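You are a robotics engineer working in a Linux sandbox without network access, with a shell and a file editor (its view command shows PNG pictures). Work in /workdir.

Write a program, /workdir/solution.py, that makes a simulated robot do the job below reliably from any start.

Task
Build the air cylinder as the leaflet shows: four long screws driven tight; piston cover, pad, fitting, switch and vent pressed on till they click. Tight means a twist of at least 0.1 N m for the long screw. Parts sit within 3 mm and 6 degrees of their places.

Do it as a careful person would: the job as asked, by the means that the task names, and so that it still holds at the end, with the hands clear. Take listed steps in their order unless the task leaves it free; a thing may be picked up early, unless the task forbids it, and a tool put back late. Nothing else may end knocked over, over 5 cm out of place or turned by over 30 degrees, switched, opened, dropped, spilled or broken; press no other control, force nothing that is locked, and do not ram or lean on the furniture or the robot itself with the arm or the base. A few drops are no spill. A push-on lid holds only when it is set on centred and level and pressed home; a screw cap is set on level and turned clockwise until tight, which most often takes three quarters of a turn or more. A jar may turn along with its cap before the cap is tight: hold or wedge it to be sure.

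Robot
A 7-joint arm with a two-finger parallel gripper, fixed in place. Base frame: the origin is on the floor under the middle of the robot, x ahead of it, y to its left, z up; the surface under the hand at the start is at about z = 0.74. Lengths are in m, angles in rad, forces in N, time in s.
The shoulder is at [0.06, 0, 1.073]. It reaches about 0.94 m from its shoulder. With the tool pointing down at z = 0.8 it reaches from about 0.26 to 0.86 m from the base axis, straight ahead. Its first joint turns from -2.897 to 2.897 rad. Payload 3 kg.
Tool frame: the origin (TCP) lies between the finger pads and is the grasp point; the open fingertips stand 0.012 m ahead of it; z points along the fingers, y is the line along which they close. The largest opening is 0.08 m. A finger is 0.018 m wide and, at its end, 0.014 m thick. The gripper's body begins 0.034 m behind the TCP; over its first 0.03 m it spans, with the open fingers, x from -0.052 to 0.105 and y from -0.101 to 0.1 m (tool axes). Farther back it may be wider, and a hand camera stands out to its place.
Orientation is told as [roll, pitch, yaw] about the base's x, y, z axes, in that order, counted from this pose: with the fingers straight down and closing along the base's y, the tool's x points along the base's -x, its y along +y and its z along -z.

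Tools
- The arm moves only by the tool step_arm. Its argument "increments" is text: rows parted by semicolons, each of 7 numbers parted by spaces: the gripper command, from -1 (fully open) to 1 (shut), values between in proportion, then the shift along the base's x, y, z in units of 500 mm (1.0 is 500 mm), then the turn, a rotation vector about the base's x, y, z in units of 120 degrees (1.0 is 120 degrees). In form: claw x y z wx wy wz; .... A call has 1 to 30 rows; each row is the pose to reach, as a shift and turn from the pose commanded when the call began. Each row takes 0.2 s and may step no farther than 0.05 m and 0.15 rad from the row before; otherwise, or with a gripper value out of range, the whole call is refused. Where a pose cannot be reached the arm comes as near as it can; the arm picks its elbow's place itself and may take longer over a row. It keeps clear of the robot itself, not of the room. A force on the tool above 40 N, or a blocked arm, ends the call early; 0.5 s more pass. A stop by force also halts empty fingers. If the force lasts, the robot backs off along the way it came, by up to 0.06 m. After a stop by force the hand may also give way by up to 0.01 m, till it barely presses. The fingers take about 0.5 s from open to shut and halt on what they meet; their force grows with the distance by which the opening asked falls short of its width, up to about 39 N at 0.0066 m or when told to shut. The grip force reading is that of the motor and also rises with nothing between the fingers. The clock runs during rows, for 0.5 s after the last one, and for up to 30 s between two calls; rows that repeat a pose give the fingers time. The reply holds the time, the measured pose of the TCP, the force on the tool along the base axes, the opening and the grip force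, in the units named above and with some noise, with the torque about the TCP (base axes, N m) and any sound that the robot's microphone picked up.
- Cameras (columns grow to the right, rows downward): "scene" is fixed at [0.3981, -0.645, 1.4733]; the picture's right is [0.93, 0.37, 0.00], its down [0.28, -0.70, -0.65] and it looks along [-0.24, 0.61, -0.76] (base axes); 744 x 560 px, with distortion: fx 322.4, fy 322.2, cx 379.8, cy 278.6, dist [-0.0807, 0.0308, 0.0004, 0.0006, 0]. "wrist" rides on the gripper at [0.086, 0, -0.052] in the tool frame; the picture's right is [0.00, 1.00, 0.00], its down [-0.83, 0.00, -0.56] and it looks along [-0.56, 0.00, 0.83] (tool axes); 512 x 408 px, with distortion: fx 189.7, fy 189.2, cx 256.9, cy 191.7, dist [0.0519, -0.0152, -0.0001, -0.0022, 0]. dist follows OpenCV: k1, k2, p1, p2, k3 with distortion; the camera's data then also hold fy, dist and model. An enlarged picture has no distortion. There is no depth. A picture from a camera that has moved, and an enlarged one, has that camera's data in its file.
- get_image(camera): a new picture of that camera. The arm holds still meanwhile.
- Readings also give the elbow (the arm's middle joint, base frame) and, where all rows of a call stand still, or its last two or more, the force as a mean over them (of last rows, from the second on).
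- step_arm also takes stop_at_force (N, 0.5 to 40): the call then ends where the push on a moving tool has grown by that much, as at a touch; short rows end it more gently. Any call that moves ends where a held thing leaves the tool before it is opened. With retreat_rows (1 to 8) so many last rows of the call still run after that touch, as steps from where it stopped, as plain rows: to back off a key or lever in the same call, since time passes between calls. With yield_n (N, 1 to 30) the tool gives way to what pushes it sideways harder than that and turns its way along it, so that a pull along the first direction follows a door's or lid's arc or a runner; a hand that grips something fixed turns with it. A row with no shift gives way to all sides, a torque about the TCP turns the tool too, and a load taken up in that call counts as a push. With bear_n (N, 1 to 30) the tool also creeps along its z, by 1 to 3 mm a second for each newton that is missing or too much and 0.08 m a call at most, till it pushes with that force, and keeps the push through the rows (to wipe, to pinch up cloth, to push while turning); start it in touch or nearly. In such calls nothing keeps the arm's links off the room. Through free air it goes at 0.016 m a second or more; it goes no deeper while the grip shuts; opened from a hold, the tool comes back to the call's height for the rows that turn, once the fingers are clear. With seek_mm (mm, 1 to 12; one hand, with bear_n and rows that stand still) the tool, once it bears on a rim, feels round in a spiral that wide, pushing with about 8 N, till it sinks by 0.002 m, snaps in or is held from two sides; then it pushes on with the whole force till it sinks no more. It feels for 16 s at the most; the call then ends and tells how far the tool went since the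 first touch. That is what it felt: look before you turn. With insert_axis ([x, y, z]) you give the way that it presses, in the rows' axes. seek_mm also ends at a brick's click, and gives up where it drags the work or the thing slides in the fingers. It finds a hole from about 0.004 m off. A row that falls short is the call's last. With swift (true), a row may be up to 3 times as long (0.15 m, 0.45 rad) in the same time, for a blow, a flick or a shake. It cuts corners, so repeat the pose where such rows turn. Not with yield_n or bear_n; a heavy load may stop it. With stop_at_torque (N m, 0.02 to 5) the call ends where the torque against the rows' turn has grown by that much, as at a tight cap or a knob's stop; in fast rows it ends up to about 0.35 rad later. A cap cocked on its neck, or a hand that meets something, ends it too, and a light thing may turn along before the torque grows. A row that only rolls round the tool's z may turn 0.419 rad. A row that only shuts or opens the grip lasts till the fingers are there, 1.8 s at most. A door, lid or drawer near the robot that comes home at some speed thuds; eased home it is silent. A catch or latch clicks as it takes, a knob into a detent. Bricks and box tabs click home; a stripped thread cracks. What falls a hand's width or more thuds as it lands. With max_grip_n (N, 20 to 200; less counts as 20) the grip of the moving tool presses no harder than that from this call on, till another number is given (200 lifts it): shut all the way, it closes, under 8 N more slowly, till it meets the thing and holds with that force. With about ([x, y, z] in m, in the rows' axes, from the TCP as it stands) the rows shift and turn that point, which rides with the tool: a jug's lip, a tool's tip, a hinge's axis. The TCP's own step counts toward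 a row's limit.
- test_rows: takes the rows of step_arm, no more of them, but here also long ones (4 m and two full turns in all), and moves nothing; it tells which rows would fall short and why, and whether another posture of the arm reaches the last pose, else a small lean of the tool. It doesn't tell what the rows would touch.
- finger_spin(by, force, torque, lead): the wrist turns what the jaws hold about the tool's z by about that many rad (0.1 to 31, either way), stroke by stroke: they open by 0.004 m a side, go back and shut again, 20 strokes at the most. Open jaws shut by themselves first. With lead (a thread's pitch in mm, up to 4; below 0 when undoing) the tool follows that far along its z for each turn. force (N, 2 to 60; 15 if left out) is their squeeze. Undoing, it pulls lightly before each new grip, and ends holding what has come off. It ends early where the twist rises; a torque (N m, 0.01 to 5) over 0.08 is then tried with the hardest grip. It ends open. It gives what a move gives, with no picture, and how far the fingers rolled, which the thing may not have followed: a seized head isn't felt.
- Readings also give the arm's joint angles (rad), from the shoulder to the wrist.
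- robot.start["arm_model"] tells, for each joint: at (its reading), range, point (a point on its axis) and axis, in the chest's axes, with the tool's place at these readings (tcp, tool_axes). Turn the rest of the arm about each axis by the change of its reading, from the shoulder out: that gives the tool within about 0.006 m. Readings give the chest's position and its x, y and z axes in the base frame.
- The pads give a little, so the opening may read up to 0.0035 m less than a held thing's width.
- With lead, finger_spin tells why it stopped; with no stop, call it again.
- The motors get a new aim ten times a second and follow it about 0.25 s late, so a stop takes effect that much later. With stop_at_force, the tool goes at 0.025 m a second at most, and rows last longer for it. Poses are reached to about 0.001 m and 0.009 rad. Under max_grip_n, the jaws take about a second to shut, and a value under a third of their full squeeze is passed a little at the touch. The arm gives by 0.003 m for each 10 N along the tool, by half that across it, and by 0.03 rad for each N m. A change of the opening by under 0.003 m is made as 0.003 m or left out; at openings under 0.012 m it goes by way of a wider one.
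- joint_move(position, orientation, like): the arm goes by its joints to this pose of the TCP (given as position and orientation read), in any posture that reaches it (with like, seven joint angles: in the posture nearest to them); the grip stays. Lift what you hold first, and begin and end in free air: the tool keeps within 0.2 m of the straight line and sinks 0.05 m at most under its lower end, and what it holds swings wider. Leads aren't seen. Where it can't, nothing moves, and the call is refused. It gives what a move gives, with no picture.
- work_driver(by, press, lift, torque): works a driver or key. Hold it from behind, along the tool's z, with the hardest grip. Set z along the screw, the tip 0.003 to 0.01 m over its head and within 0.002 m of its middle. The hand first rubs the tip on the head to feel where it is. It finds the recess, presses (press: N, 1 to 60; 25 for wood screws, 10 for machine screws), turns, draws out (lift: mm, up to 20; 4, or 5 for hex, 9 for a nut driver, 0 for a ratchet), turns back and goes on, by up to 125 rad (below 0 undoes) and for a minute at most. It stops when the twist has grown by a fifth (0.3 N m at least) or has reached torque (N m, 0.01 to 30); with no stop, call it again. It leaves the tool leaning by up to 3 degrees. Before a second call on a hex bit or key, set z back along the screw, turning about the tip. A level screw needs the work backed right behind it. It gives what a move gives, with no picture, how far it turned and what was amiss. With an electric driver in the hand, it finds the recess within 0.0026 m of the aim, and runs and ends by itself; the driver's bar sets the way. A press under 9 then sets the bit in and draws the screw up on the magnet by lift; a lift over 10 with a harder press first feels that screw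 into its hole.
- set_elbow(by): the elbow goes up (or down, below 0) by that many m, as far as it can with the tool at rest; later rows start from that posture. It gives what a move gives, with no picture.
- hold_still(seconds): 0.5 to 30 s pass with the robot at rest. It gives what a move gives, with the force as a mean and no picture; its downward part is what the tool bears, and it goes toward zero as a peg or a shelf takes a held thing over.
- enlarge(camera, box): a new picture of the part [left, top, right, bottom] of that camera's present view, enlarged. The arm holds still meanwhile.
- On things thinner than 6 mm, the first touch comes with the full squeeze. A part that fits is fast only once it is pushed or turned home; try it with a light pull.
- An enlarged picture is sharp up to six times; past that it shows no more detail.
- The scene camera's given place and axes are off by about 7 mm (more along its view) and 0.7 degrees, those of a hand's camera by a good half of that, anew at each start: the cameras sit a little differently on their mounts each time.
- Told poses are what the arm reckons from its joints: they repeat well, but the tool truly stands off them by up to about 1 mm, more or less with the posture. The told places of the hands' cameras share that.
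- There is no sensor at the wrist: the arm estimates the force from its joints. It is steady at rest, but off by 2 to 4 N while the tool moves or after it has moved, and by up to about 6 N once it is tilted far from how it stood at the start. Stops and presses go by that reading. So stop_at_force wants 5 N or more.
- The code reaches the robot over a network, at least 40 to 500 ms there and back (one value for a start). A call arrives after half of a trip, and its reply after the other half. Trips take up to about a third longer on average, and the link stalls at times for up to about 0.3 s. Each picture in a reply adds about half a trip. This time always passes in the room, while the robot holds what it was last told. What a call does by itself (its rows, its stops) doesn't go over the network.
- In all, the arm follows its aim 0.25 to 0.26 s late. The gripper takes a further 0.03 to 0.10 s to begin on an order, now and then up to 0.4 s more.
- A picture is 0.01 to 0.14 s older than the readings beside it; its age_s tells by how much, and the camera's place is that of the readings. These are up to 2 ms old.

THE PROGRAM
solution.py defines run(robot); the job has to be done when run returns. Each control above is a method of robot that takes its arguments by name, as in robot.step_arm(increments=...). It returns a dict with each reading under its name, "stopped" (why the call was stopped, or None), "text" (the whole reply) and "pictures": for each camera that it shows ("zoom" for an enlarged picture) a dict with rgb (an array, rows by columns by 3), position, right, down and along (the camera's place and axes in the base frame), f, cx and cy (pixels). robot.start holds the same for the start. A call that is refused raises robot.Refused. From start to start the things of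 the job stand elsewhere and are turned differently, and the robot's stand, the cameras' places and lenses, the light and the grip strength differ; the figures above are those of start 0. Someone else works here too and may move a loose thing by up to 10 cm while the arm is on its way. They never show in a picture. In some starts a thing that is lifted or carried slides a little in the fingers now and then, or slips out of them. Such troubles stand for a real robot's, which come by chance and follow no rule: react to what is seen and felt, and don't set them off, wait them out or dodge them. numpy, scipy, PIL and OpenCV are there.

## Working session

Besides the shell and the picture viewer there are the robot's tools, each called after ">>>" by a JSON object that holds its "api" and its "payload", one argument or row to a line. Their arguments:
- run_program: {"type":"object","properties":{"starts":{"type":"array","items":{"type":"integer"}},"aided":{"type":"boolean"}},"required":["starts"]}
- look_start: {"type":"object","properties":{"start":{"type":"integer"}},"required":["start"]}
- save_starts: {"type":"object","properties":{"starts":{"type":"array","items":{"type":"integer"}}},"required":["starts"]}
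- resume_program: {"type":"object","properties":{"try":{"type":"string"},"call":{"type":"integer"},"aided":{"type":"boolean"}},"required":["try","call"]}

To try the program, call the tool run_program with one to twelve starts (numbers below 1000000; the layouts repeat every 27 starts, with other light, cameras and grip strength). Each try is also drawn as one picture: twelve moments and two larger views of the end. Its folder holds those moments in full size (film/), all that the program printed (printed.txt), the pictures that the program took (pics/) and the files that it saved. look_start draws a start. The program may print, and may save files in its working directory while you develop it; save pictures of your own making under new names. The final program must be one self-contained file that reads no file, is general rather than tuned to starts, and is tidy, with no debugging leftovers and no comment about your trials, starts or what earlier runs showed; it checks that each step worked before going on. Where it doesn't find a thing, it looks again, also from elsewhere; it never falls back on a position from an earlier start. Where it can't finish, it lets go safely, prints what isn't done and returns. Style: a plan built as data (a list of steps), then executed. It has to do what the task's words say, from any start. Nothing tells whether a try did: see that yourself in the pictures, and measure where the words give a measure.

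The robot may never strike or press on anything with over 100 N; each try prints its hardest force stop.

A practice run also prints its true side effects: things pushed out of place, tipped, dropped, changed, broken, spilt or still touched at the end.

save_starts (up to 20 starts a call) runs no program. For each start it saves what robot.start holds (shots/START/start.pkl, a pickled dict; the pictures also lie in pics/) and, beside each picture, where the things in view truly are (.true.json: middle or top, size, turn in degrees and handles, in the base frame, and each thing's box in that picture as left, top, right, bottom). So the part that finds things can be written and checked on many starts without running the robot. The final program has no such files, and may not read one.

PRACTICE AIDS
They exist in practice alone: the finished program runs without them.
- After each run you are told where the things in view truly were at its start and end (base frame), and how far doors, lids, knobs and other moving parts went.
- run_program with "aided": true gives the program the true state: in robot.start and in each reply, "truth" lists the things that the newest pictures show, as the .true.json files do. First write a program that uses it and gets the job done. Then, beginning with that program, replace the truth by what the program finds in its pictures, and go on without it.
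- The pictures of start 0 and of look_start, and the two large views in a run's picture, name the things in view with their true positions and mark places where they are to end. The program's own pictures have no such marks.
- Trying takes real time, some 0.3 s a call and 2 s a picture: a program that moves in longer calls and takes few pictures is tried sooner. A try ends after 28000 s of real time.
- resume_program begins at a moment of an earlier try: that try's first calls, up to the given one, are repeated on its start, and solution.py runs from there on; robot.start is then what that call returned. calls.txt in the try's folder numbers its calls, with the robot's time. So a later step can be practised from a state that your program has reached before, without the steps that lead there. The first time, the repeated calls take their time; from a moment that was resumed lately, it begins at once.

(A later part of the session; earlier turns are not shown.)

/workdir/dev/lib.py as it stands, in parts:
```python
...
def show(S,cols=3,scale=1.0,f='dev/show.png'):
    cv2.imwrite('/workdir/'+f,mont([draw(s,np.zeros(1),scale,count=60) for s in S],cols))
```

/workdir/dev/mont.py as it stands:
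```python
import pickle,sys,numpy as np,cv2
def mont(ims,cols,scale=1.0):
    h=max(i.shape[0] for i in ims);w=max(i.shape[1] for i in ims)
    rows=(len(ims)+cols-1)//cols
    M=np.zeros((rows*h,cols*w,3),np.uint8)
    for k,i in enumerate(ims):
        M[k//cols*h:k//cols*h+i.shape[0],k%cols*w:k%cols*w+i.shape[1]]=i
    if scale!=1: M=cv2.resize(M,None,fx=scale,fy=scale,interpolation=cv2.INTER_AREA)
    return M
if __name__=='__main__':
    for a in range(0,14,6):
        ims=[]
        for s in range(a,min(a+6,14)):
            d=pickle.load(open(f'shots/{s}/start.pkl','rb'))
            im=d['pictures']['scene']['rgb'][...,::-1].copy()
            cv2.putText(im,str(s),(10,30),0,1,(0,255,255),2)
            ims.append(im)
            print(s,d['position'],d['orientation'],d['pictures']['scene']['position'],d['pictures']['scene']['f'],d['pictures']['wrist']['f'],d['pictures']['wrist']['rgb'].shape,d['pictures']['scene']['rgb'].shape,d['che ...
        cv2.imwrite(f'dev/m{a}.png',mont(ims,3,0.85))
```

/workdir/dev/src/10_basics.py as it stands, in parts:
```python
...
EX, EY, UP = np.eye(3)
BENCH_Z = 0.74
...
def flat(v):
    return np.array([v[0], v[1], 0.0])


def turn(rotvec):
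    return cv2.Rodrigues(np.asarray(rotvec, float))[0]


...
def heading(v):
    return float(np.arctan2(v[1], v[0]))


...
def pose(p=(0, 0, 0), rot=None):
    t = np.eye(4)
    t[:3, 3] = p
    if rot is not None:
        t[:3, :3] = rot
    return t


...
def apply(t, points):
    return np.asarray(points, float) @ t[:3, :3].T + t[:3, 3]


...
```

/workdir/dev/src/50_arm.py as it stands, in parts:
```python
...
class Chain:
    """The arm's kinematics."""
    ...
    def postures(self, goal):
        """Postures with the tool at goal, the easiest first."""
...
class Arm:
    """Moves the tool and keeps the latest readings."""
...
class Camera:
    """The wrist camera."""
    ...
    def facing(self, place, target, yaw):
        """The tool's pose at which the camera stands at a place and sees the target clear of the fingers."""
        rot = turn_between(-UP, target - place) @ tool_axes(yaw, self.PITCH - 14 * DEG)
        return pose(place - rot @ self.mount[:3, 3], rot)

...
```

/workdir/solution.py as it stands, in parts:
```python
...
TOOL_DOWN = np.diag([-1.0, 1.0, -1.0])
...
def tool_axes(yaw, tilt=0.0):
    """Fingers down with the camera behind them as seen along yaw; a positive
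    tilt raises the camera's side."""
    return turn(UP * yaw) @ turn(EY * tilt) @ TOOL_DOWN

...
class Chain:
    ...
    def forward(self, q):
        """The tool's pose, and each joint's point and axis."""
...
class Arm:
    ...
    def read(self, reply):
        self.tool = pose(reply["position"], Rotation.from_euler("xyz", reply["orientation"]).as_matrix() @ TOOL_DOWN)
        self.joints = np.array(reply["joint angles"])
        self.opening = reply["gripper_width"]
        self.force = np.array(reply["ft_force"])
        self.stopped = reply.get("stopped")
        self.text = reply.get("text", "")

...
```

```bash
cd /workdir; cat dev/src/50_* dev/src/60_* dev/src/70_*; cat dev/e3.py dev/lib.py; cat runs/015_start1/calls.txt; cat runs/015_start1/printed.txt
```

```text
# ---------------------------------------------------------------- the arm

class Chain:
    """The arm's kinematics."""

    def __init__(self, start):
        model = start["arm_model"]
        chest = pose(start["chest position"], np.array(start["chest axes"]).T)
        self.at = np.array(model["at"])
        self.low, self.high = np.array(model["range"]).T + [[0.04], [-0.04]]
        self.low[3] = 0.55
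        self.points = apply(chest, model["point"])
        self.axes = unit(np.array(model["axis"]) @ chest[:3, :3].T)
        self.tool = chest @ pose(model["tcp"], Rotation.from_matrix(np.array(model["tool_axes"]).T).as_matrix())
        self.shoulder = self.points[0]

    def forward(self, q):
        """The tool's pose, and each joint's point and axis."""
        rot, shift = np.eye(3), np.zeros(3)
        points, axes = np.empty((7, 3)), np.empty((7, 3))
        for k in range(7):
            points[k], axes[k] = rot @ self.points[k] + shift, rot @ self.axes[k]
            rot = rot @ turn(self.axes[k] * (q[k] - self.at[k]))
            shift = points[k] - rot @ self.points[k]
        return pose(shift, rot) @ self.tool, points, axes

    def balls(self, q):
        """Balls that hold the wrist and the forearm: their centres and radii."""
        _, points, axes = self.forward(q)
        wrist, fore, side, motor = points[4], axes[4], axes[5], points[6] - 0.107 * axes[6]
        balls = [(motor, 0.052), (motor - 0.04 * axes[6], 0.052), ((motor + wrist) / 2, 0.055), (wrist, 0.062),
                 (wrist + 0.07 * side, 0.062), (wrist + 0.08 * side - 0.08 * fore, 0.05),
                 (wrist + 0.06 * side - 0.16 * fore, 0.05), (wrist - 0.25 * fore, 0.075), (points[3], 0.1)]
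        return np.array([centre for centre, _ in balls]), np.array([radius for _, radius in balls])

    def strain(self, q):
        """How awkward a posture is: joints near their ends, the elbow or wrist swung out."""
        share = (2 * q - self.low - self.high) / (self.high - self.low)
        return (share ** 8).sum(-1) + 0.15 * q[..., 2] ** 2 + 0.03 * q[..., 4] ** 2

    def solve(self, goal, q, relax=False):
        """The posture near q with the tool at goal, or None. With relax it eases the strain, too."""
        q = np.array(q, float)
        for k in range(50):
            tool, points, axes = self.forward(q)
            error = np.r_[goal[:3, 3] - tool[:3, 3], 0.3 * rotvec_of(goal[:3, :3] @ tool[:3, :3].T)]
            easing = relax and k < 25
            if length(error) < 2e-4 and not easing:
                return q
            jacobian = np.hstack([np.cross(axes, tool[:3, 3] - points), 0.3 * axes]).T
            pull = -0.3 * (self.strain(q + 1e-4 * np.eye(7)) - self.strain(q)) / 1e-4 if easing else np.zeros(7)
            for _ in range(2):
                step = pull + jacobian.T @ np.linalg.solve(jacobian @ jacobian.T + 1e-4 * np.eye(6),
                                                           error - jacobian @ pull)
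                stuck = ((q <= self.low) & (step < 0)) | ((q >= self.high) & (step > 0))
                if not stuck.any():
                    break
                jacobian[:, stuck], pull[stuck] = 0, 0
            q = np.clip(q + step / max(1, np.abs(step).max() / 0.4), self.low, self.high)
        return None

    def postures(self, goal):
        """Postures with the tool at goal, the easiest first."""
        if length(goal[:3, 3] - 0.21 * goal[:3, 2] - self.shoulder) > 0.81:
            return []
        found = []
        for roll in (0.0,) if goal[2, 2] < -0.9 else (0.0, -1.4, 1.4):
            seed = np.array([heading(goal[:3, 3] - 0.2 * goal[:3, 2] - self.shoulder), 0.3, 0, 1.9, roll, 1.0, 0])
            tool = self.forward(seed)[0]
            across = tool[:3, :3].T @ turn_between(goal[:3, 2], tool[:3, 2]) @ goal[:3, 0]
            middle = (self.low[6] + self.high[6]) / 2
            seed[6] = np.clip(middle + wrap(heading(across) - middle), self.low[6], self.high[6])
            q = self.solve(goal, seed, relax=True)
            if q is not None and all(length(q - other) > 0.3 for other in found):
                found.append(q)
        return sorted(found, key=self.strain)



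class Arm:
    """Moves the tool and keeps the latest readings."""

    def __init__(self, robot):
        self.robot = robot
        self.chain = Chain(robot.start)
        self.claw = -1.0
        self.heard = ""
        self.read(robot.start)

    def read(self, reply):
        self.tool = pose(reply["position"], Rotation.from_euler("xyz", reply["orientation"]).as_matrix() @ TOOL_DOWN)
        self.joints = np.array(reply["joint angles"])
        self.opening = reply["gripper_width"]
        self.force = np.array(reply["ft_force"])
        self.stopped = reply.get("stopped")
        self.text = reply.get("text", "")

    def rows(self, steps, **options):
        """One call of step_arm; the steps are shifts and turns from the pose at its start."""
        scaled = np.array(steps) / np.repeat([0.5, 120 * DEG], 3)
        text = "; ".join(" ".join(f"{value:.6f}" for value in [self.claw, *row]) for row in scaled)
        self.read(self.robot.step_arm(increments=text, **options))

    def move(self, *goals, speed=0.23, **options):
        """Goes straight from goal to goal. Returns whether it got there without a stop."""
        path = [self.tool]
        for goal in goals:
            start = path[-1]
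            count = max(length(goal[:3, 3] - start[:3, 3]) / (0.2 * speed),
                        length(rotvec_of(goal[:3, :3] @ start[:3, :3].T)) / 0.13)
            path += [blend(start, goal, share) for share in np.linspace(0, 1, int(count) + 2)[1:]]
        for first in range(1, len(path), 30):
            self.rows([np.r_[t[:3, 3] - self.tool[:3, 3], rotvec_of(t[:3, :3] @ self.tool[:3, :3].T)]
                       for t in path[first:first + 30]], **options)
            if self.stopped:
                return False
        return True

    def swing(self, goal, joints):
        """Goes to a pose by the joints."""
        angles = Rotation.from_matrix(goal[:3, :3] @ TOOL_DOWN).as_euler("xyz")
        self.read(self.robot.joint_move(position=goal[:3, 3].tolist(), orientation=angles.tolist(),
                                        like=joints.tolist()))
        return not self.stopped

    def aim_fingers(self, opening):
        """Sets the opening that the fingers take with the next move."""
        self.claw = 1 - 2 * min(opening, WIDE_OPEN) / WIDE_OPEN

    def fingers(self, opening):
        self.aim_fingers(opening)
        self.rows([np.zeros(6)])


class Camera:
    """The wrist camera."""
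    PITCH = 34.16 * DEG
    TOLD_MOUNT = pose([0.0864, 0, -0.052], turn(-EY * PITCH) @ turn(UP * np.pi / 2))

    def __init__(self, arm):
        self.arm = arm
        self.lens = arm.robot.start["pictures"]["wrist"]
        self.mount = self.TOLD_MOUNT
        self.bench = None
        self.offsets = []

    def box(self, points):
        """The part of the picture that holds the points."""
        lens = self.lens
        size = np.array(lens["rgb"].shape[1::-1])
        seen = apply(inverse(self.arm.tool @ self.TOLD_MOUNT), points)
        rays = np.clip(seen[:, :2] / np.maximum(seen[:, 2:], 1e-3), -1.3, 1.3)
        matrix = np.array([[lens["f"], 0, lens["cx"]], [0, lens.get("fy", lens["f"]), lens["cy"]], [0, 0, 1]])
        pixels = cv2.projectPoints(np.c_[rays, np.ones(len(rays))], np.zeros(3), np.zeros(3), matrix,
                                   np.array(lens.get("dist", np.zeros(5)), float))[0][:, 0]
        low, high = np.clip([pixels.min(0), pixels.max(0)], 0, size)
        half = size / 2 * np.clip(((high - low) / size).max(), 1 / 6, 1)
        middle = np.clip((low + high) / 2, half, size - half)
        return [int(round(value)) for value in [*(middle - half), *(middle + half)]]

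    def look(self, points, margin=10 * MM):
        """An enlarged view of the points and a margin about them."""
        points = np.vstack([np.atleast_2d(points) + margin * way for way in [*np.eye(3), *-np.eye(3)]])
        picture = self.arm.robot.enlarge(camera="wrist", box=self.box(points))["pictures"]["zoom"]
        axes = np.stack([picture["right"], picture["down"], picture["along"]], 1)
        tool = pose(picture["position"], Rotation.from_matrix(axes).as_matrix()) @ inverse(self.TOLD_MOUNT)
        self.offsets.append(self.arm.tool[:3, 3] - tool[:3, 3])
        if self.bench is None:
            self.bench = bench_colour(picture["rgb"])
        return View(picture, tool, self.mount, self.arm.opening, self.bench)

    def facing(self, place, target, yaw):
        """The tool's pose at which the camera stands at a place and sees the target clear of the fingers."""
        rot = turn_between(-UP, target - place) @ tool_axes(yaw, self.PITCH - 14 * DEG)
        return pose(place - rot @ self.mount[:3, 3], rot)

    def calibrate(self, sightings):
        """Finds the mount from several (view, fixture as measured in it). Returns the fixture."""
        points = FIXTURE.shape.skin[::40]
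        first = sightings[0][1]

        def misfit(x):
            mount, fixture = nudged(self.mount, x[:6]), nudged(first.pose, x[6:])
            gaps = [view.project(apply(inverse(view.tool @ mount) @ fixture, points))
                    - view.pixels(apply(seen.pose, points)) for view, seen in sightings]
            level = np.r_[(fixture[2, 3] - BENCH_Z) / MM, fixture[:2, 2] / 0.002]
            return np.r_[np.ravel(gaps) * 2 / len(points) ** 0.5, x[:3] / (5 * MM), x[3:6] / 0.008, level]

        x = least_squares(misfit, np.zeros(12), x_scale=MM).x
        self.mount = nudged(self.mount, x[:6])
        return Thing(FIXTURE, nudged(first.pose, x[6:]))


# ---------------------------------------------------------------- keeping clear

@lru_cache
def hand_boxes(opening_mm):
    """The hand's boxes in the tool's frame: centres, half sizes, and which of them are fingers."""
    fingers = fingers_shape(opening_mm).solids
    boxes = [*fingers, *PALM.solids, *WRIST.solids]
    return (np.array([box.centre for box in boxes]), np.array([box.half for box in boxes]),
            np.arange(len(boxes)) < len(fingers))


def hand_lowest(tool, opening):
    """The height of the lowest corner of each of the hand's boxes."""
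    centres, halves, _ = hand_boxes(round(opening / MM))
    return apply(tool, centres)[:, 2] - halves @ np.abs(tool[2, :3])


def lift_needed(tool, opening, points, margin):
    """How far above a pose the hand has to stop, as it comes straight down, to keep a margin from the
    points (its body keeps 2 mm more) and to clear the bench. Zero if it gets there."""
    centres, halves, is_finger = hand_boxes(round(opening / MM))
    halves = halves + margin + 2 * MM * ~is_finger[:, None]
    lowest = hand_lowest(tool, opening)
    lift = max(0.0, (BENCH_Z + np.where(is_finger, 1, 6) * MM - lowest).max() - 1e-6)
    local = apply(inverse(tool), points[points[:, 2] > lowest.min() - 2 * margin - 4 * MM])
    for centre, half in zip(centres, halves):
        enter, leave = box_crossing(local - centre, -tool[2, :3], half)
        lift = max(lift, leave[leave > enter].max(initial=0))
    return lift


def arm_room(chain, joints, points):
    """How far the wrist and the forearm stay from the bench and the points."""
    centres, radii = chain.balls(joints)
    room = (centres[:, 2] - radii).min() - BENCH_Z
    points = points[points[:, 2] > BENCH_Z + room - 0.05]
    return (np.linalg.norm(points[:, None] - centres, axis=-1) - radii).min(initial=room)


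def around(points, place, radius):
    return points[np.linalg.norm(points[:, :2] - place[:2], axis=1) < radius]


class Pilot:
    """Takes the hand, and what it holds, from place to place above the things on the bench."""
    CRUISE = 0.2

    def __init__(self, arm, things):
        self.arm, self.chain, self.things = arm, arm.chain, things
        self.load = None            # the held thing, with its pose in the tool's frame

    def obstacles(self, *without):
        return np.vstack([np.empty((0, 3))] + [thing.skin for thing in self.things if thing not in without])

    def load_skin(self, tool):
        return apply(tool, self.load.skin[::5]) if self.load else np.empty((0, 3))

    def raised(self, tool, height):
        lowest = min(hand_lowest(tool, self.arm.opening).min(), self.load_skin(tool)[:, 2].min(initial=9))
        return shifted(tool, UP * max(0.0, BENCH_Z + height - lowest))

    def swing_is_clear(self, start, end, points):
        for joints in np.linspace(start, end, int(np.abs(end - start).max() / 0.04) + 2):
            tool = self.chain.forward(joints)[0]
            load = self.load_skin(tool)
            lowest = min(hand_lowest(tool, WIDE_OPEN).min(), load[:, 2].min(initial=9))
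            near = around(points, tool[:3, 3], 0.3)
            if (lowest < BENCH_Z + self.CRUISE - 0.03 or arm_room(self.chain, joints, points) < 0.02
                    or lift_needed(tool, self.arm.opening, near, 0.015) > 0
                    or (len(load) and len(near) and cKDTree(load).query(near)[0].min() < 0.02)):
                return False
        return True

    def legs(self, start, end):
        """The swing between two postures, cut into legs that keep near a straight line."""
        path = np.array([self.chain.forward(joints)[0][:3, 3] for joints in np.linspace(start, end, 9)])
        if (np.linalg.norm(path - np.linspace(path[0], path[-1], 9), axis=1).max() < 0.15
                and path[:, 2].min() > min(path[0, 2], path[-1, 2]) - 0.035):
            return [end]
        return self.legs(start, (start + end) / 2) + self.legs((start + end) / 2, end)

    def route(self, goal, joints):
        """The lowest clear way to a pose: where to rise to, and the postures to swing through."""
        points = self.obstacles()
        points = points[points[:, 2] > BENCH_Z + self.CRUISE - 0.06]
        start, end = self.arm.joints, joints
        for height in np.arange(self.CRUISE, 0.5, 0.025):
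            higher = self.chain.solve(self.raised(self.arm.tool, height), start)
            start = start if higher is None else higher
            higher = self.chain.solve(self.raised(goal, height), end)
            end = end if higher is None else higher
            if self.swing_is_clear(start, end, points):
                return self.chain.forward(start)[0], self.legs(start, end)
        raise Trouble("there is no clear way for the arm")

    def travel(self, goal, joints=None):
        """Up, across and straight down to a pose."""
        if joints is None:
            joints = next(iter(self.chain.postures(goal)), None)
            if joints is None:
                raise Trouble("the place is out of reach")
        top, legs = self.route(goal, joints)
        arrived = top[2, 3] < self.arm.tool[2, 3] + 3 * MM or self.arm.move(top)
        for leg in legs:
            arrived = arrived and self.arm.swing(self.chain.forward(leg)[0], leg)
        if arrived and self.arm.tool[2, 3] > goal[2, 3] + 3 * MM:
            arrived = self.arm.move(goal)
        if not arrived:
            raise Trouble(f"the arm was stopped on its way ({self.arm.stopped})")


# ---------------------------------------------------------------- surveying the bench

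class Surveyor:
    """Keeps the list of things on the bench in step with what the camera shows."""

    def __init__(self, pilot, camera):
        self.pilot, self.camera, self.things = pilot, camera, pilot.things
        self.fixture = None

    def look_from(self, place, points, yaw):
        """A view of the points from a place, or from as near to it as the arm gets."""
        chain, target = self.pilot.chain, np.mean(points, 0)
        home = flat(chain.shoulder) + 0.48 * unit(flat(place - chain.shoulder)) + UP * place[2]
        for share in np.linspace(0, 1, 6):
            tool = self.camera.facing(place + share * (home - place), target, yaw)
            postures = chain.postures(tool)
            if postures and chain.strain(postures[0]) < 1.5:
                self.pilot.travel(tool, postures[0])
                return self.camera.look(points)
        raise Trouble("the camera cannot get there")

    def find_fixture(self):
        shoulder = self.pilot.chain.shoulder
        ahead = heading(self.pilot.arm.tool[:3, 3] - shoulder)
        for yaw in ahead + np.array([0, 0.6, -0.6, 1.2, -1.2]):
            middle = pose(flat(shoulder) + UP * BENCH_Z, turn(UP * yaw)) @ pose([0.55, 0, 0])
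            corners = apply(middle, [[x, y, 0] for x in (-0.24, 0.24) for y in (-0.36, 0.36)])
            view = self.look_from(apply(middle, [-0.02, 0, 0.52]), corners, yaw)
            for score, thing in findings(FIXTURE, Sweep([view], middle, (0.42, 0.5)), [])[:1]:
                if score > 0.3 and view.shows(thing.skin).mean() > 0.6:
                    return thing
        raise Trouble("the fixture is not to be seen")

    def overviews(self, height=0.5, depth=0.0):
        """Views of the whole bench, from a row of places above it."""
        frame = self.fixture.pose
        views, row = [], np.linspace(-0.48, 0.48, 6)
        for k, x in enumerate(row if apply(inverse(frame), self.pilot.arm.tool[:3, 3])[0] < 0 else row[::-1]):
            corners = apply(frame, [[0.85 * x + dx, y, 0] for dx in (-0.3, 0.3) for y in (-0.21, 0.29)])
            place = apply(frame, [x, depth + (0.06 if k % 2 else -0.08), height])
            views.append(self.look_from(place, corners, heading(frame[:3, 1])))
        return views

    def calibrate(self):
        """Finds the fixture and, from several sides of it, how the camera sits. Returns overviews."""
        self.fixture = self.find_fixture()
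        centre, corners = self.fixture.centre, self.fixture.skin[::20]
        out = unit(flat(centre - self.pilot.chain.shoulder))
        close = [self.look_from(centre + UP * 0.31 - out * back, corners, heading(out) + yaw)
                 for back, yaw in [(0.0, 100 * DEG), (0.16, 10 * DEG), (0.02, -80 * DEG)]]
        wide = self.overviews()
        sightings = []
        for view in close + wide:
            if view.shows(self.fixture.skin).mean() > 0.9:
                seen, support = measure(self.fixture, [view], [8 * MM, 8 * MM, 5 * MM, 0.01, 0.01, 0.02])
                sightings += [(view, seen)] if support > 0.4 else []
        if len(sightings) < 3:
            raise Trouble("the fixture is not seen well enough to calibrate the camera")
        self.fixture = self.camera.calibrate(sightings)
        for view in wide:
            view.camera = view.tool @ self.camera.mount
        self.sightings = sightings
        return wide


import pickle
def run(robot):
    shots=[]; truth={}; real=robot.enlarge
    class R:
        start=robot.start; Refused=robot.Refused
        def __getattr__(s,n): return getattr(robot,n)
        def enlarge(s,**k):
            r=real(**k); shots.append(dict(r['pictures']['zoom'],tool=arm.tool,opening=arm.opening,q=arm.joints))
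            T=r.get('truth') or []
            for t in (T['things'] if isinstance(T,dict) else T): truth[(t['name'],tuple(np.round(t['centre'],2)))]=t
            return r
    arm=Arm(R()); cam=Camera(arm); sv=Surveyor(Pilot(arm,[]),cam)
    try: wide=sv.calibrate()
    finally: pickle.dump(dict(shots=shots,truth=list(truth.values()),mount=cam.mount,bench=cam.bench,fixture=sv.fixture and sv.fixture.pose,start={k:v for k,v in robot.start.items() if k!='pictures'}),open('sv.pkl','wb'))
    print(len(shots),len(sv.sightings),np.round((cam.mount-cam.TOLD_MOUNT)[:3,3]*1000,1),np.round(sv.fixture.pose[:3,3],4),np.round(np.mean(cam.offsets,0)*1000,1))
import glob,pickle,sys,time
for f in sorted(glob.glob('/workdir/dev/src/*.py')): exec(compile(open(f).read(),f,'exec'))
from mont import mont
EYE0=pose([0.0864,0,-0.052],np.stack([EY,np.cross([-0.5615,0,0.8275],EY),[-0.5615,0,0.8275]],1))
def told(z): return pose(z['position'],Rotation.from_matrix(np.stack([z['right'],z['down'],z['along']],1)).as_matrix())
def draw(s,x,scale=1,col=(0,0,255),im=None,count=25):
    if im is None: im=cv2.resize(s.view.rgb[...,::-1],None,fx=scale,fy=scale,interpolation=cv2.INTER_CUBIC)
    px,n,m=s.edges(x,count)
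    for p in (px+0.5)*scale-0.5: 
        q=tuple(np.round(p).astype(int)); 
        if 0<=q[0]<im.shape[1] and 0<=q[1]<im.shape[0]: im[q[1],q[0]]=col
    return im
def line_res(sights,x,width=1.5):
    """per line mean residual solved as radial / z offsets (mm)"""
    shape=sights[0].shape; keep=shape.lines; sol=shape.solids
    for k,l in enumerate(keep):
        A=[];b=[];w=[]
        for s in sights:
            t=s.place(x); eye=inverse(t)[:3,3]
            if len(l)==2: P=np.linspace(l[0],l[1],42)[1:-1]; W=np.tile(unit(l[1]-l[0]),(40,1))
            else: P=l[:-1]; W=unit(np.roll(P,-1,0)-np.roll(P,1,0))
            ok=~shape.hides(P,eye)&s.view.within(s.view.project(apply(t,P)),5)
            for sh,wh in s.screens: ok&=~sh.hides(apply(inverse(wh)@t,P),inverse(wh)[:3,3])
            P=P[ok];W=W[ok]
            if len(P)<3: continue
            pr=lambda Q:s.view.project(apply(t,Q))
            px=pr(P); n=unit(pr(P+W*1e-4)-px)[:,::-1]*[1,-1]
            o,wt=nearest_edges(s.view,px,n,width)
            D=[EX,EY,UP]+([np.cross(W,UP)] if len(l)>2 else [])
            A.append(np.stack([((pr(P+d*1e-5)-px)*n).sum(1)*100 for d in D],1)); b.append(o); w.append(wt)
        if not A: continue
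        A=np.vstack(A);b=np.concatenate(b);w=np.concatenate(w); st=np.zeros(A.shape[1])
        for _ in range(6):
            tr=w/(1+((b-A@st)/1.0)**2)**2; st=np.linalg.solve((A.T*tr)@A+np.eye(len(st))*2,(A.T*tr)@b)
        desc=f'line {np.round(l[0]/MM,1)}->{np.round(l[1]/MM,1)}' if len(l)==2 else f'circ c{np.round(l[:-1].mean(0)/MM,1)} r{length(l[0]-l[:-1].mean(0))/MM:.2f}'
        print(desc,'n',len(b),'sup %.2f'%tr.mean(),'d',np.round(st,2))
np.set_printoptions(suppress=True,linewidth=200,precision=4)
def fit_dims(build,dims,items,widths=(4,3,2,1.5,1.2,1,1),prior=3.0,verbose=True,fixed=()):
    """items: list of (view, place(y)->pose in camera, screens); y shared unknown vector with spread"""
    (items,spread)=items; names=[n for n in dims if n not in fixed]; dims=dict(dims); d0=dict(dims); spread=np.array(spread,float); y=np.zeros(len(spread))
    def mk(dd):
        global SKIN_STEP
        SKIN_STEP=0.03
        try: return build(**dd)
        finally: SKIN_STEP=0.004
    def pts(shape,eye,counts=None,step=0.0006):
        L=shape.lines+[l for so in shape.solids for l in so.outline(eye)]; P=[];W=[];C=[]
        if counts is not None and len(counts)!=len(L): return None
        for k,l in enumerate(L):
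            run=np.r_[0,np.cumsum(np.linalg.norm(np.diff(l,axis=0),axis=1))]+1e-12*np.arange(len(l))
            c=counts[k] if counts else max(2,min(80,round(run[-1]/step))); at=(np.arange(c)+.5)/c*run[-1]
            P.append(np.stack([np.interp(at,run,l[:,j]) for j in range(3)],1)); W.append(unit(np.diff(l,axis=0))[np.clip(np.searchsorted(run,at)-1,0,len(l)-2)]); C.append(c)
        return np.vstack(P),np.vstack(W),C
    for width in widths:
        shape=mk(dims); alts=[mk({**dims,n:dims[n]+0.01}) for n in names]
        A=[];b=[];w=[]
        for v,place,screens in items:
            t=place(y); eye=inverse(t)[:3,3]; P,W,C=pts(shape,eye)
            ok=~shape.hides(P,eye)&v.within(v.project(apply(t,P)),5)
            for sh,wh in screens: ok&=~sh.hides(apply(inverse(wh)@t,P),inverse(wh)[:3,3])
            if ok.sum()<3: continue
            px=v.project(apply(t,P[ok])); n=unit(v.project(apply(t,P[ok]+W[ok]*1e-4))-px)[:,::-1]*[1,-1]
            o,wt=nearest_edges(v,px,n,width)
            cols=[]
            for a in alts:
                q=pts(a,eye,C); cols.append(((v.project(apply(t,q[0][ok]))-px)*n).sum(1)/0.01*prior if q else 0*o)
            cols+=[((v.project(apply(place(y+1e-5*e),P[ok]))-px)*n).sum(1)/1e-5*s for e,s in zip(np.eye(len(y)),spread)]
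            A.append(np.stack(cols,1));b.append(o);w.append(wt)
        A=np.vstack(A);b=np.concatenate(b);w=np.concatenate(w); st=np.zeros(A.shape[1])
        cur=np.r_[[(dims[n]-d0[n])/prior for n in names],y/spread]
        for _ in range(4):
            tr=w/(1+((b-A@st)/width)**2)**2; Hm=(A.T*tr*.1)@A+np.eye(len(st)); st=np.linalg.solve(Hm,(A.T*tr*.1)@b-cur)
        for k,n in enumerate(names): dims[n]+=st[k]*prior
        y=y+st[len(names):]*spread
    sd=np.sqrt(np.diag(np.linalg.inv(Hm)))
    if verbose: print('sup %.2f'%tr.mean(),' '.join(f'{n}={dims[n]:.2f}({sd[k]*prior:.2f})' for k,n in enumerate(names)),'| y',np.round(y[:12]*1000,2))
    shape=build(**dims)
    return dims,y,[Sighting(v,shape,lambda x,p=place:p(y),sc) for v,place,sc in items]
def show(S,cols=3,scale=1.0,f='dev/show.png'):
    cv2.imwrite('/workdir/'+f,mont([draw(s,np.zeros(1),scale,count=60) for s in S],cols))
1 2.9 s joint_move
2 3.0 s enlarge
Traceback (most recent call last):
  File "solution.py", line 1133, in run
    try: wide=sv.calibrate()
              ~~~~~~~~~~~~^^
  File "solution.py", line 1101, in calibrate
    self.fixture = self.find_fixture()
                   ~~~~~~~~~~~~~~~~~^^
  File "solution.py", line 1083, in find_fixture
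    view = self.look_from(apply(middle, [-0.02, 0, 0.52]), corners, yaw)
  File "solution.py", line 1073, in look_from
    self.pilot.travel(tool, postures[0])
    ~~~~~~~~~~~~~~~~~^^^^^^^^^^^^^^^^^^^
  File "solution.py", line 1049, in travel
    arrived = arrived and self.arm.swing(self.chain.forward(leg)[0], leg)
                          ~~~~~~~~~~~~~~^^^^^^^^^^^^^^^^^^^^^^^^^^^^^^^^^
  File "solution.py", line 873, in swing
    self.read(self.robot.joint_move(position=goal[:3, 3].tolist(), orientation=angles.tolist(),
              ~~~~~~~~~~~~~~~~~~~~~^^^^^^^^^^^^^^^^^^^^^^^^^^^^^^^^^^^^^^^^^^^^^^^^^^^^^^^^^^^^
Refused: it found no way there; nothing moved
```

View /workdir/dev/leaf.png

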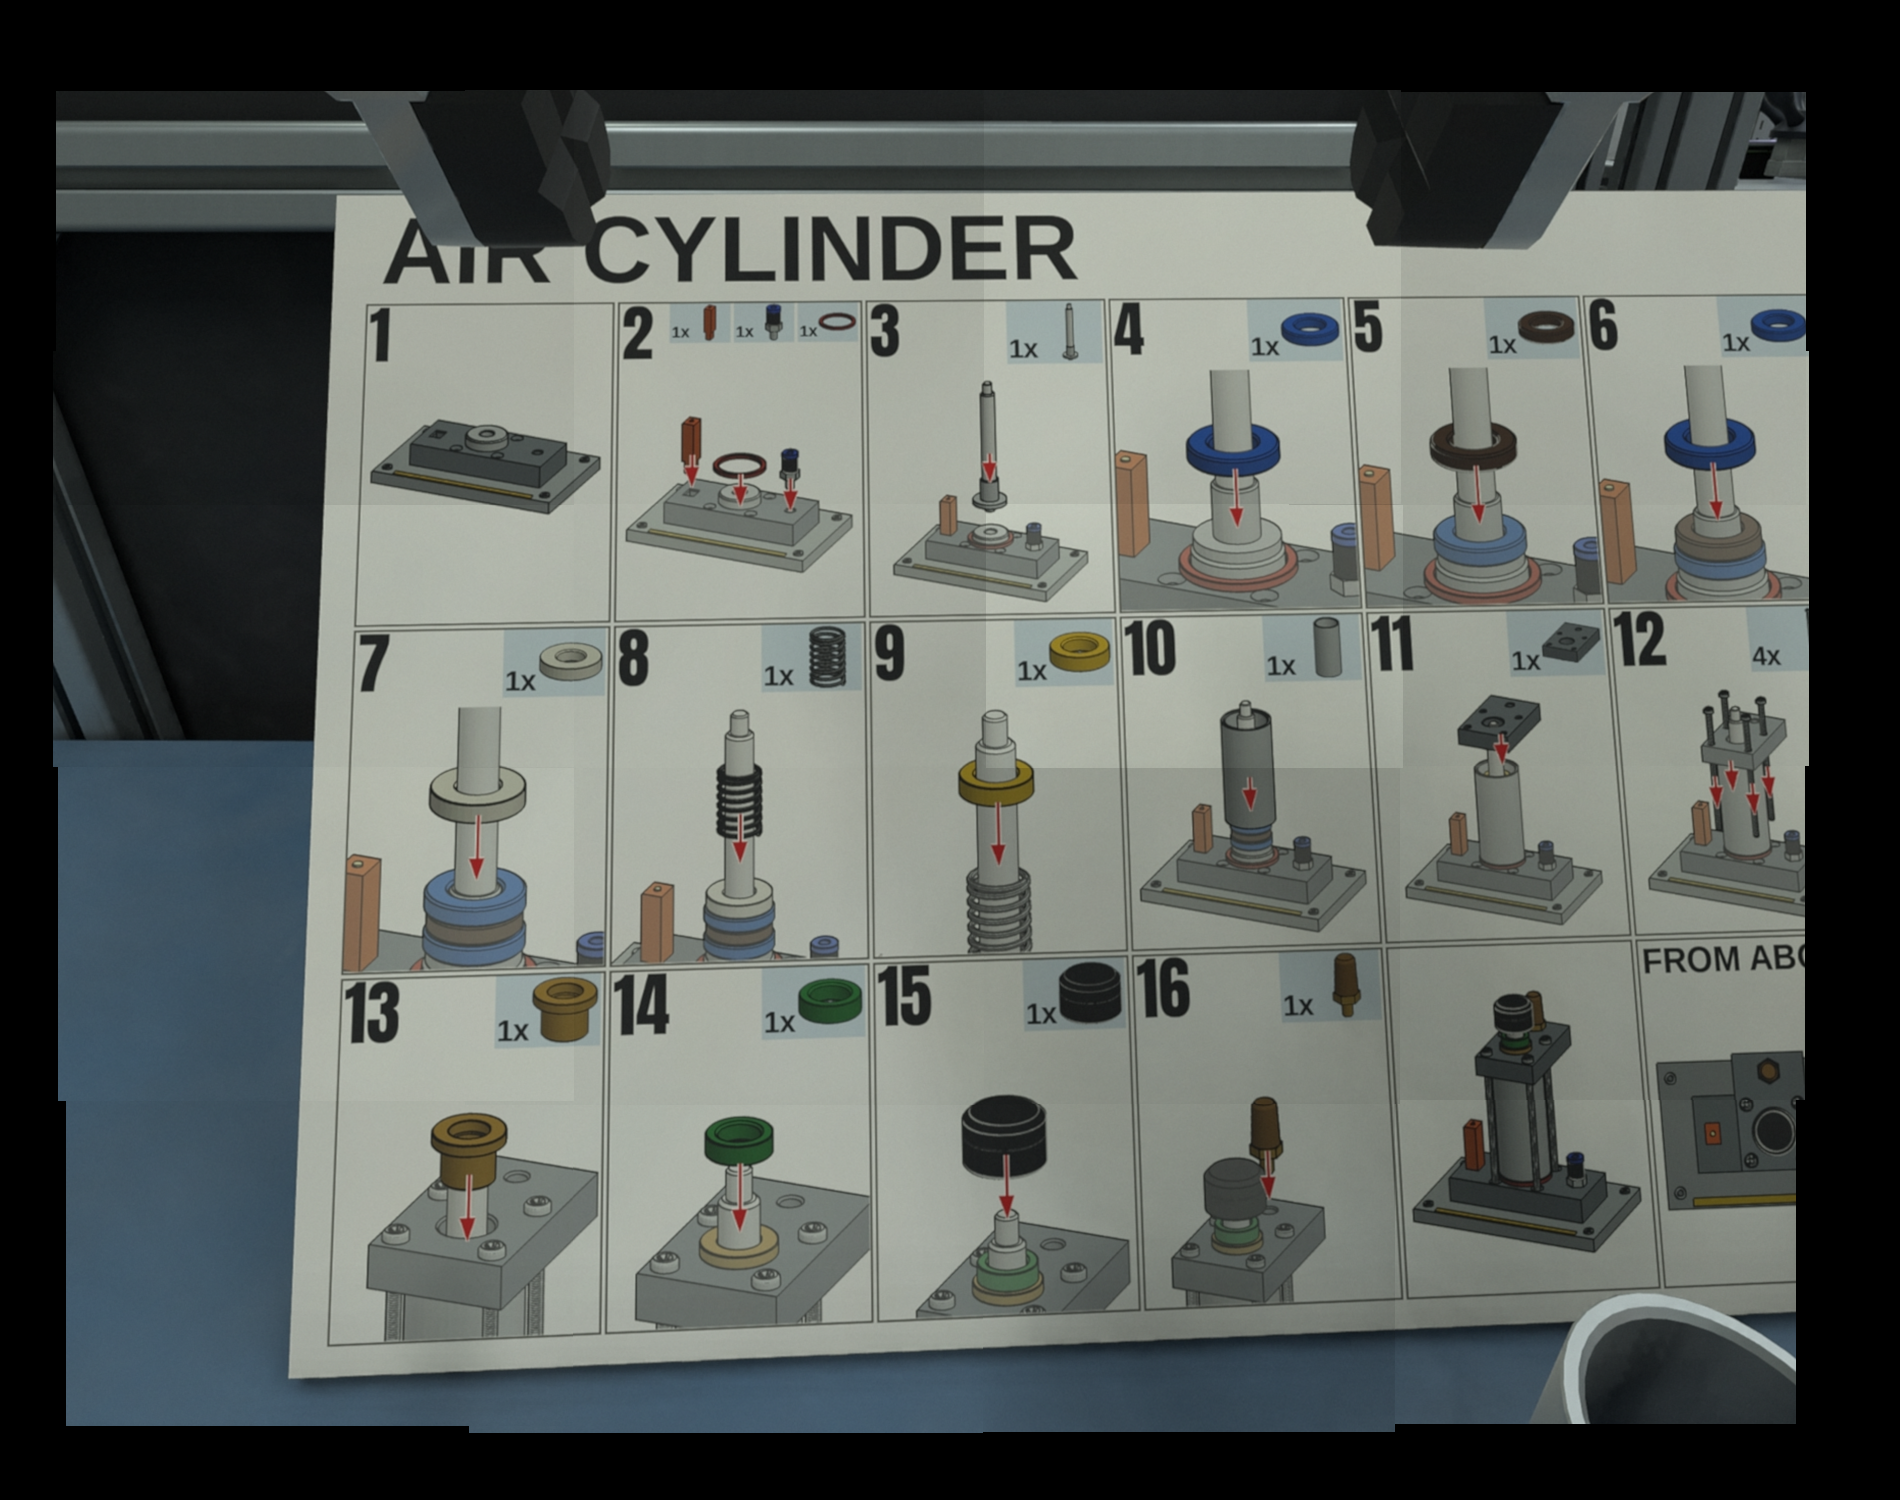

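```bash
cd /workdir; cat > dev/t.py <<'E'
from lib import *
d=pickle.load(open('runs/015_start1/sv.pkl','rb'))
st=d['start']; ch=Chain(st)
print(st['joint angles'], ch.low, ch.high)
z=d['shots'][0]; print(z['q'],z['tool'])
class A: pass
class R: start=pickle.load(open('shots/1/start.pkl','rb'))
arm=Arm(R()); cam=Camera(arm)
ahead=heading(arm.tool[:3,3]-ch.shoulder); print(ahead)
for yaw in ahead+np.array([0,.6,-.6,1.2,-1.2]):
    middle = pose(flat(ch.shoulder) + UP * BENCH_Z, turn(UP * yaw)) @ pose([0.55, 0, 0])
    tool=cam.facing(apply(middle, [-0.02, 0, 0.52]),middle[:3,3],yaw)
    print(yaw,tool[:3,3],ch.postures(tool))
print([ (t['name'],np.round(t['centre'],2)) for t in d['truth']][:5])
cv2.imwrite('dev/show.png',z['rgb'][...,::-1])
E
python3 dev/t.py; ls runs/015_start1/pics
```

```text
[0.805, -0.248, 0.894, 2.271, 0.223, 1.038, 1.569] [-2.8223 -1.6879 -2.8223  0.55   -2.8223 -0.536  -3.6077] [2.8223 1.6879 2.8223 2.9969 2.8223 3.0841 2.0369]
[ 1.6    0.361  0.183  1.251 -0.052  1.841  0.037] [[ 0.1585 -0.9861  0.0506 -0.0399]
 [-0.9394 -0.1664 -0.2999  0.5871]
 [ 0.3041  0.     -0.9526  1.1837]
 [ 0.      0.      0.      1.    ]]
1.7394488478561587
1.7394488478561587 [-0.0401  0.5874  1.1839] [array([ 1.641 ,  0.3671,  0.1304,  1.2405, -0.0389,  1.8502,  0.0258])]
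2.3394488478561586 [-0.3544  0.4282  1.1839] [array([ 1.9686,  0.4011,  0.5001,  1.238 , -0.1565,  1.8595,  0.1038])]
1.1394488478561589 [0.3093 0.5412 1.1839] [array([ 1.133 ,  0.3648,  0.0087,  1.2406, -0.0027,  1.8496,  0.0018])]
2.9394488478561587 [-0.524   0.1194  1.1839] [array([ 2.2622,  0.5316,  0.9841,  1.2268, -0.3635,  1.9023,  0.2372])]
0.5394488478561588 [0.5715 0.3059 1.1839] [array([ 0.5397,  0.3648, -0.0001,  1.2406, -0.    ,  1.8496,  0.    ])]
[('piston rod', array([0.1 , 0.76, 0.82])), ('piston seal', array([0.24, 0.46, 0.74])), ('magnet ring', array([0.44, 0.68, 0.74])), ('piston seal', array([-0.  ,  0.74,  0.74])), ('return spring', array([0.16, 0.68, 0.76]))]
000_scene.json
000_scene.png
000_wrist.json
000_wrist.png
002_zoom.json
002_zoom.png
```

View /workdir/dev/show.png

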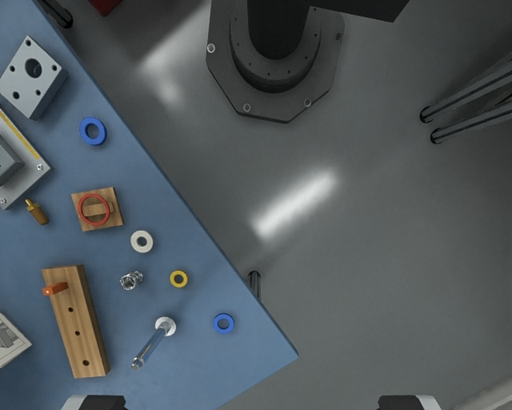

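```bash
cd /workdir; cat dev/col1.py; cat dev/mont.py; python3 - <<'E'
import pickle,json
d=pickle.load(open('runs/015_start1/sv.pkl','rb'))
for t in d['truth']: print({k:(v if k!='box' else '') for k,v in t.items()})
E
```

```text
from lib import *
KN={'piston rod':ROD,'piston seal':SEAL,'magnet ring':MAGNET,'return spring':SPRING,'bumper ring':BUMPER,'barrel gasket':GASKET,'cylinder barrel':BARREL,'front cap':CAP,'rod bush':BUSH,'piston cover':COVER,'stopper pad':PAD,'air fitting':FITTING,'vent filter':VENT,'piston switch':SWITCH,'long screw':SCREW,'wiper ring':WIPER}
import collections
D=collections.defaultdict(list)
for f in sorted(glob.glob('runs/009*/sv.pkl')):
    d=pickle.load(open(f,'rb'))
    for z in d['views']:
        v=View(z,told(z)@inverse(EYE0),.08); t=np.log(cv2.GaussianBlur(z['rgb'],(0,0),.7).astype(np.float32)+8)
        ft=np.dstack([t[...,0]-t[...,1],t[...,2]-t[...,1],t[...,1]]); bl=ft[...,1]-ft[...,0]
        ref=np.median(ft[bl>np.percentile(bl,80)-.12],0); print(f[5:16],np.round(ref,2),'finger',np.round(ft[392:402,100:120].mean((0,1)),2)); ft=ft-ref
        for t in z['truth']['things'] if isinstance(z['truth'],dict) else z['truth']:
            k=KN[t['name']]
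            if t['tilt']>3: continue
            T=pose(np.array(t['centre'])-k.shape.centre,turn(UP*t['yaw']*DEG)); C=inverse(v.tool@EYE0)
            if not v.within(v.project(apply(C,t['centre'])),25): continue
            x,s=fit_edges([Sighting(v,k.shape,lambda x:C@nudged(T,x))],[.005,.005,.0005,1e-4,1e-4,1e-3])
            if s<.3: continue
            P=C@nudged(T,x); ok=~k.shape.hides(k.shape.skin,inverse(P)[:3,3]); px=v.project(apply(P,k.shape.skin[ok]))
            D[k.name].append(sample(ft,px[None])[0])
for k,l in D.items():
    a=np.vstack(l); m=np.array([np.median(x,0) for x in l]); print(k,len(l),np.round(np.percentile(a,[15,50,85],axis=0).T,2).tolist(),'sd',np.round(m.std(0),2))
import pickle,sys,numpy as np,cv2
def mont(ims,cols,scale=1.0):
    h=max(i.shape[0] for i in ims);w=max(i.shape[1] for i in ims)
    rows=(len(ims)+cols-1)//cols
    M=np.zeros((rows*h,cols*w,3),np.uint8)
    for k,i in enumerate(ims):
        M[k//cols*h:k//cols*h+i.shape[0],k%cols*w:k%cols*w+i.shape[1]]=i
    if scale!=1: M=cv2.resize(M,None,fx=scale,fy=scale,interpolation=cv2.INTER_AREA)
    return M
if __name__=='__main__':
    for a in range(0,14,6):
        ims=[]
        for s in range(a,min(a+6,14)):
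            d=pickle.load(open(f'shots/{s}/start.pkl','rb'))
            im=d['pictures']['scene']['rgb'][...,::-1].copy()
            cv2.putText(im,str(s),(10,30),0,1,(0,255,255),2)
            ims.append(im)
            print(s,d['position'],d['orientation'],d['pictures']['scene']['position'],d['pictures']['scene']['f'],d['pictures']['wrist']['f'],d['pictures']['wrist']['rgb'].shape,d['pictures']['scene']['rgb'].shape,d['chest position'],d['joint angles'])
        cv2.imwrite(f'dev/m{a}.png',mont(ims,3,0.85))
{'name': 'piston rod', 'centre': [0.098, 0.759, 0.818], 'size': [0.037, 0.037, 0.156], 'yaw': 143.0, 'tilt': 0, 'foot_top_z': [0.74, 0.895]}
{'name': 'piston seal', 'centre': [0.236, 0.459, 0.744], 'size': [0.039, 0.039, 0.008], 'yaw': -65.0, 'tilt': 0, 'foot_top_z': [0.74, 0.748]}
{'name': 'magnet ring', 'centre': [0.436, 0.679, 0.744], 'size': [0.037, 0.037, 0.008], 'yaw': -134.0, 'tilt': 0, 'foot_top_z': [0.74, 0.748]}
{'name': 'piston seal', 'centre': [-0.005, 0.74, 0.744], 'size': [0.039, 0.039, 0.008], 'yaw': -111.0, 'tilt': 0, 'foot_top_z': [0.74, 0.748]}
{'name': 'return spring', 'centre': [0.159, 0.681, 0.76], 'size': [0.026, 0.026, 0.04], 'yaw': 139.0, 'tilt': 0, 'foot_top_z': [0.74, 0.78]}
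{'name': 'bumper ring', 'centre': [0.084, 0.669, 0.744], 'size': [0.03, 0.03, 0.008], 'yaw': 0.0, 'tilt': 0, 'foot_top_z': [0.74, 0.748]}
{'name': 'barrel gasket', 'centre': [0.226, 0.575, 0.758], 'size': [0.05, 0.05, 0.004], 'yaw': -71.0, 'tilt': 0, 'foot_top_z': [0.756, 0.76]}
{'name': 'cylinder barrel', 'centre': [0.553, 0.519, 0.79], 'size': [0.048, 0.048, 0.1], 'yaw': -112.0, 'tilt': 0, 'foot_top_z': [0.74, 0.84]}
{'name': 'front cap', 'centre': [0.318, 0.407, 0.752], 'size': [0.058, 0.089, 0.024], 'yaw': -35.0, 'tilt': 0, 'foot_top_z': [0.74, 0.764]}
{'name': 'rod bush', 'centre': [0.645, 0.203, 0.751], 'size': [0.03, 0.03, 0.021], 'yaw': 38.0, 'tilt': 0, 'foot_top_z': [0.74, 0.761]}
{'name': 'wiper ring', 'centre': [0.366, 0.279, 0.744], 'size': [0.026, 0.026, 0.008], 'yaw': -173.0, 'tilt': 0, 'foot_top_z': [0.74, 0.748]}
{'name': 'piston cover', 'centre': [0.151, 0.615, 0.744], 'size': [0.037, 0.037, 0.008], 'yaw': 62.0, 'tilt': 0, 'foot_top_z': [0.74, 0.748]}
{'name': 'stopper pad', 'centre': [0.548, 0.225, 0.751], 'size': [0.036, 0.036, 0.023], 'yaw': 2.0, 'tilt': 0, 'foot_top_z': [0.74, 0.763]}
{'name': 'air fitting', 'centre': [0.455, 0.591, 0.748], 'size': [0.016, 0.018, 0.038], 'yaw': 136.0, 'tilt': 91, 'foot_top_z': [0.74, 0.756]}
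{'name': 'vent filter', 'centre': [0.324, 0.594, 0.748], 'size': [0.017, 0.02, 0.044], 'yaw': 127.0, 'tilt': 92, 'foot_top_z': [0.739, 0.758]}
{'name': 'piston switch', 'centre': [0.274, 0.709, 0.775], 'size': [0.012, 0.016, 0.054], 'yaw': -75.0, 'tilt': 0, 'foot_top_z': [0.748, 0.802]}
```

```bash
cd /workdir; cat > dev/e4.py <<'E'

def run(robot):
    arm=Arm(robot); cam=Camera(arm); ch=arm.chain
    print(robot.start['pictures']['scene']['position'])
    ahead=heading(arm.tool[:3,3]-ch.shoulder)
    def goal(yaw,r=0.53,h=0.52):
        middle = pose(flat(ch.shoulder) + UP * BENCH_Z, turn(UP * yaw)) @ pose([r, 0, 0])
        return cam.facing(apply(middle, [0, 0, h]),middle[:3,3]+0.02*middle[:3,0],yaw)
    def go(name,t,q):
        a=Rotation.from_matrix(t[:3,:3]@TOOL_DOWN).as_euler('xyz')
        try:
            arm.read(robot.joint_move(position=t[:3,3].tolist(),orientation=a.tolist(),**({} if q is None else dict(like=list(map(float,q))))))
            print(name,'ok',np.round(arm.joints,2),arm.stopped,np.round(arm.tool[:3,3]-t[:3,3],3)); return True
        except robot.Refused as e: print(name,'refused',e); return False
    t0=goal(ahead); q0=ch.postures(t0)[0]; go('first',t0,q0)
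    t=goal(ahead+.6); q=ch.postures(t)[0]; print(np.round(q,2))
    if go('second',t,q): go('back',t0,q0)
    q2=q0.copy(); q2[0]+=.6
    if go('second q1 only',ch.forward(q2)[0],q2): go('back',t0,q0)
    if go('second nolike',t,None): go('back',t0,q0)
    for d in (.2,.4):
        q2=q0.copy(); q2[0]+=d
        go('part %.1f'%d,ch.forward(q2)[0],q2)
    go('back',t0,q0)
    t=goal(.9); go('over bench',t,ch.postures(t)[0])
    t=pose([0.46,0.77,0.85],tool_axes(1.0,0.5)); print(ch.postures(t)); 
    t=pose([0.40,0.33,0.72],tool_axes(.8)); go('into bench',t,ch.postures(t)[0]); print(arm.text)
E
cat dev/src/*.py dev/e4.py > solution.py
```

```text
(no output)
```

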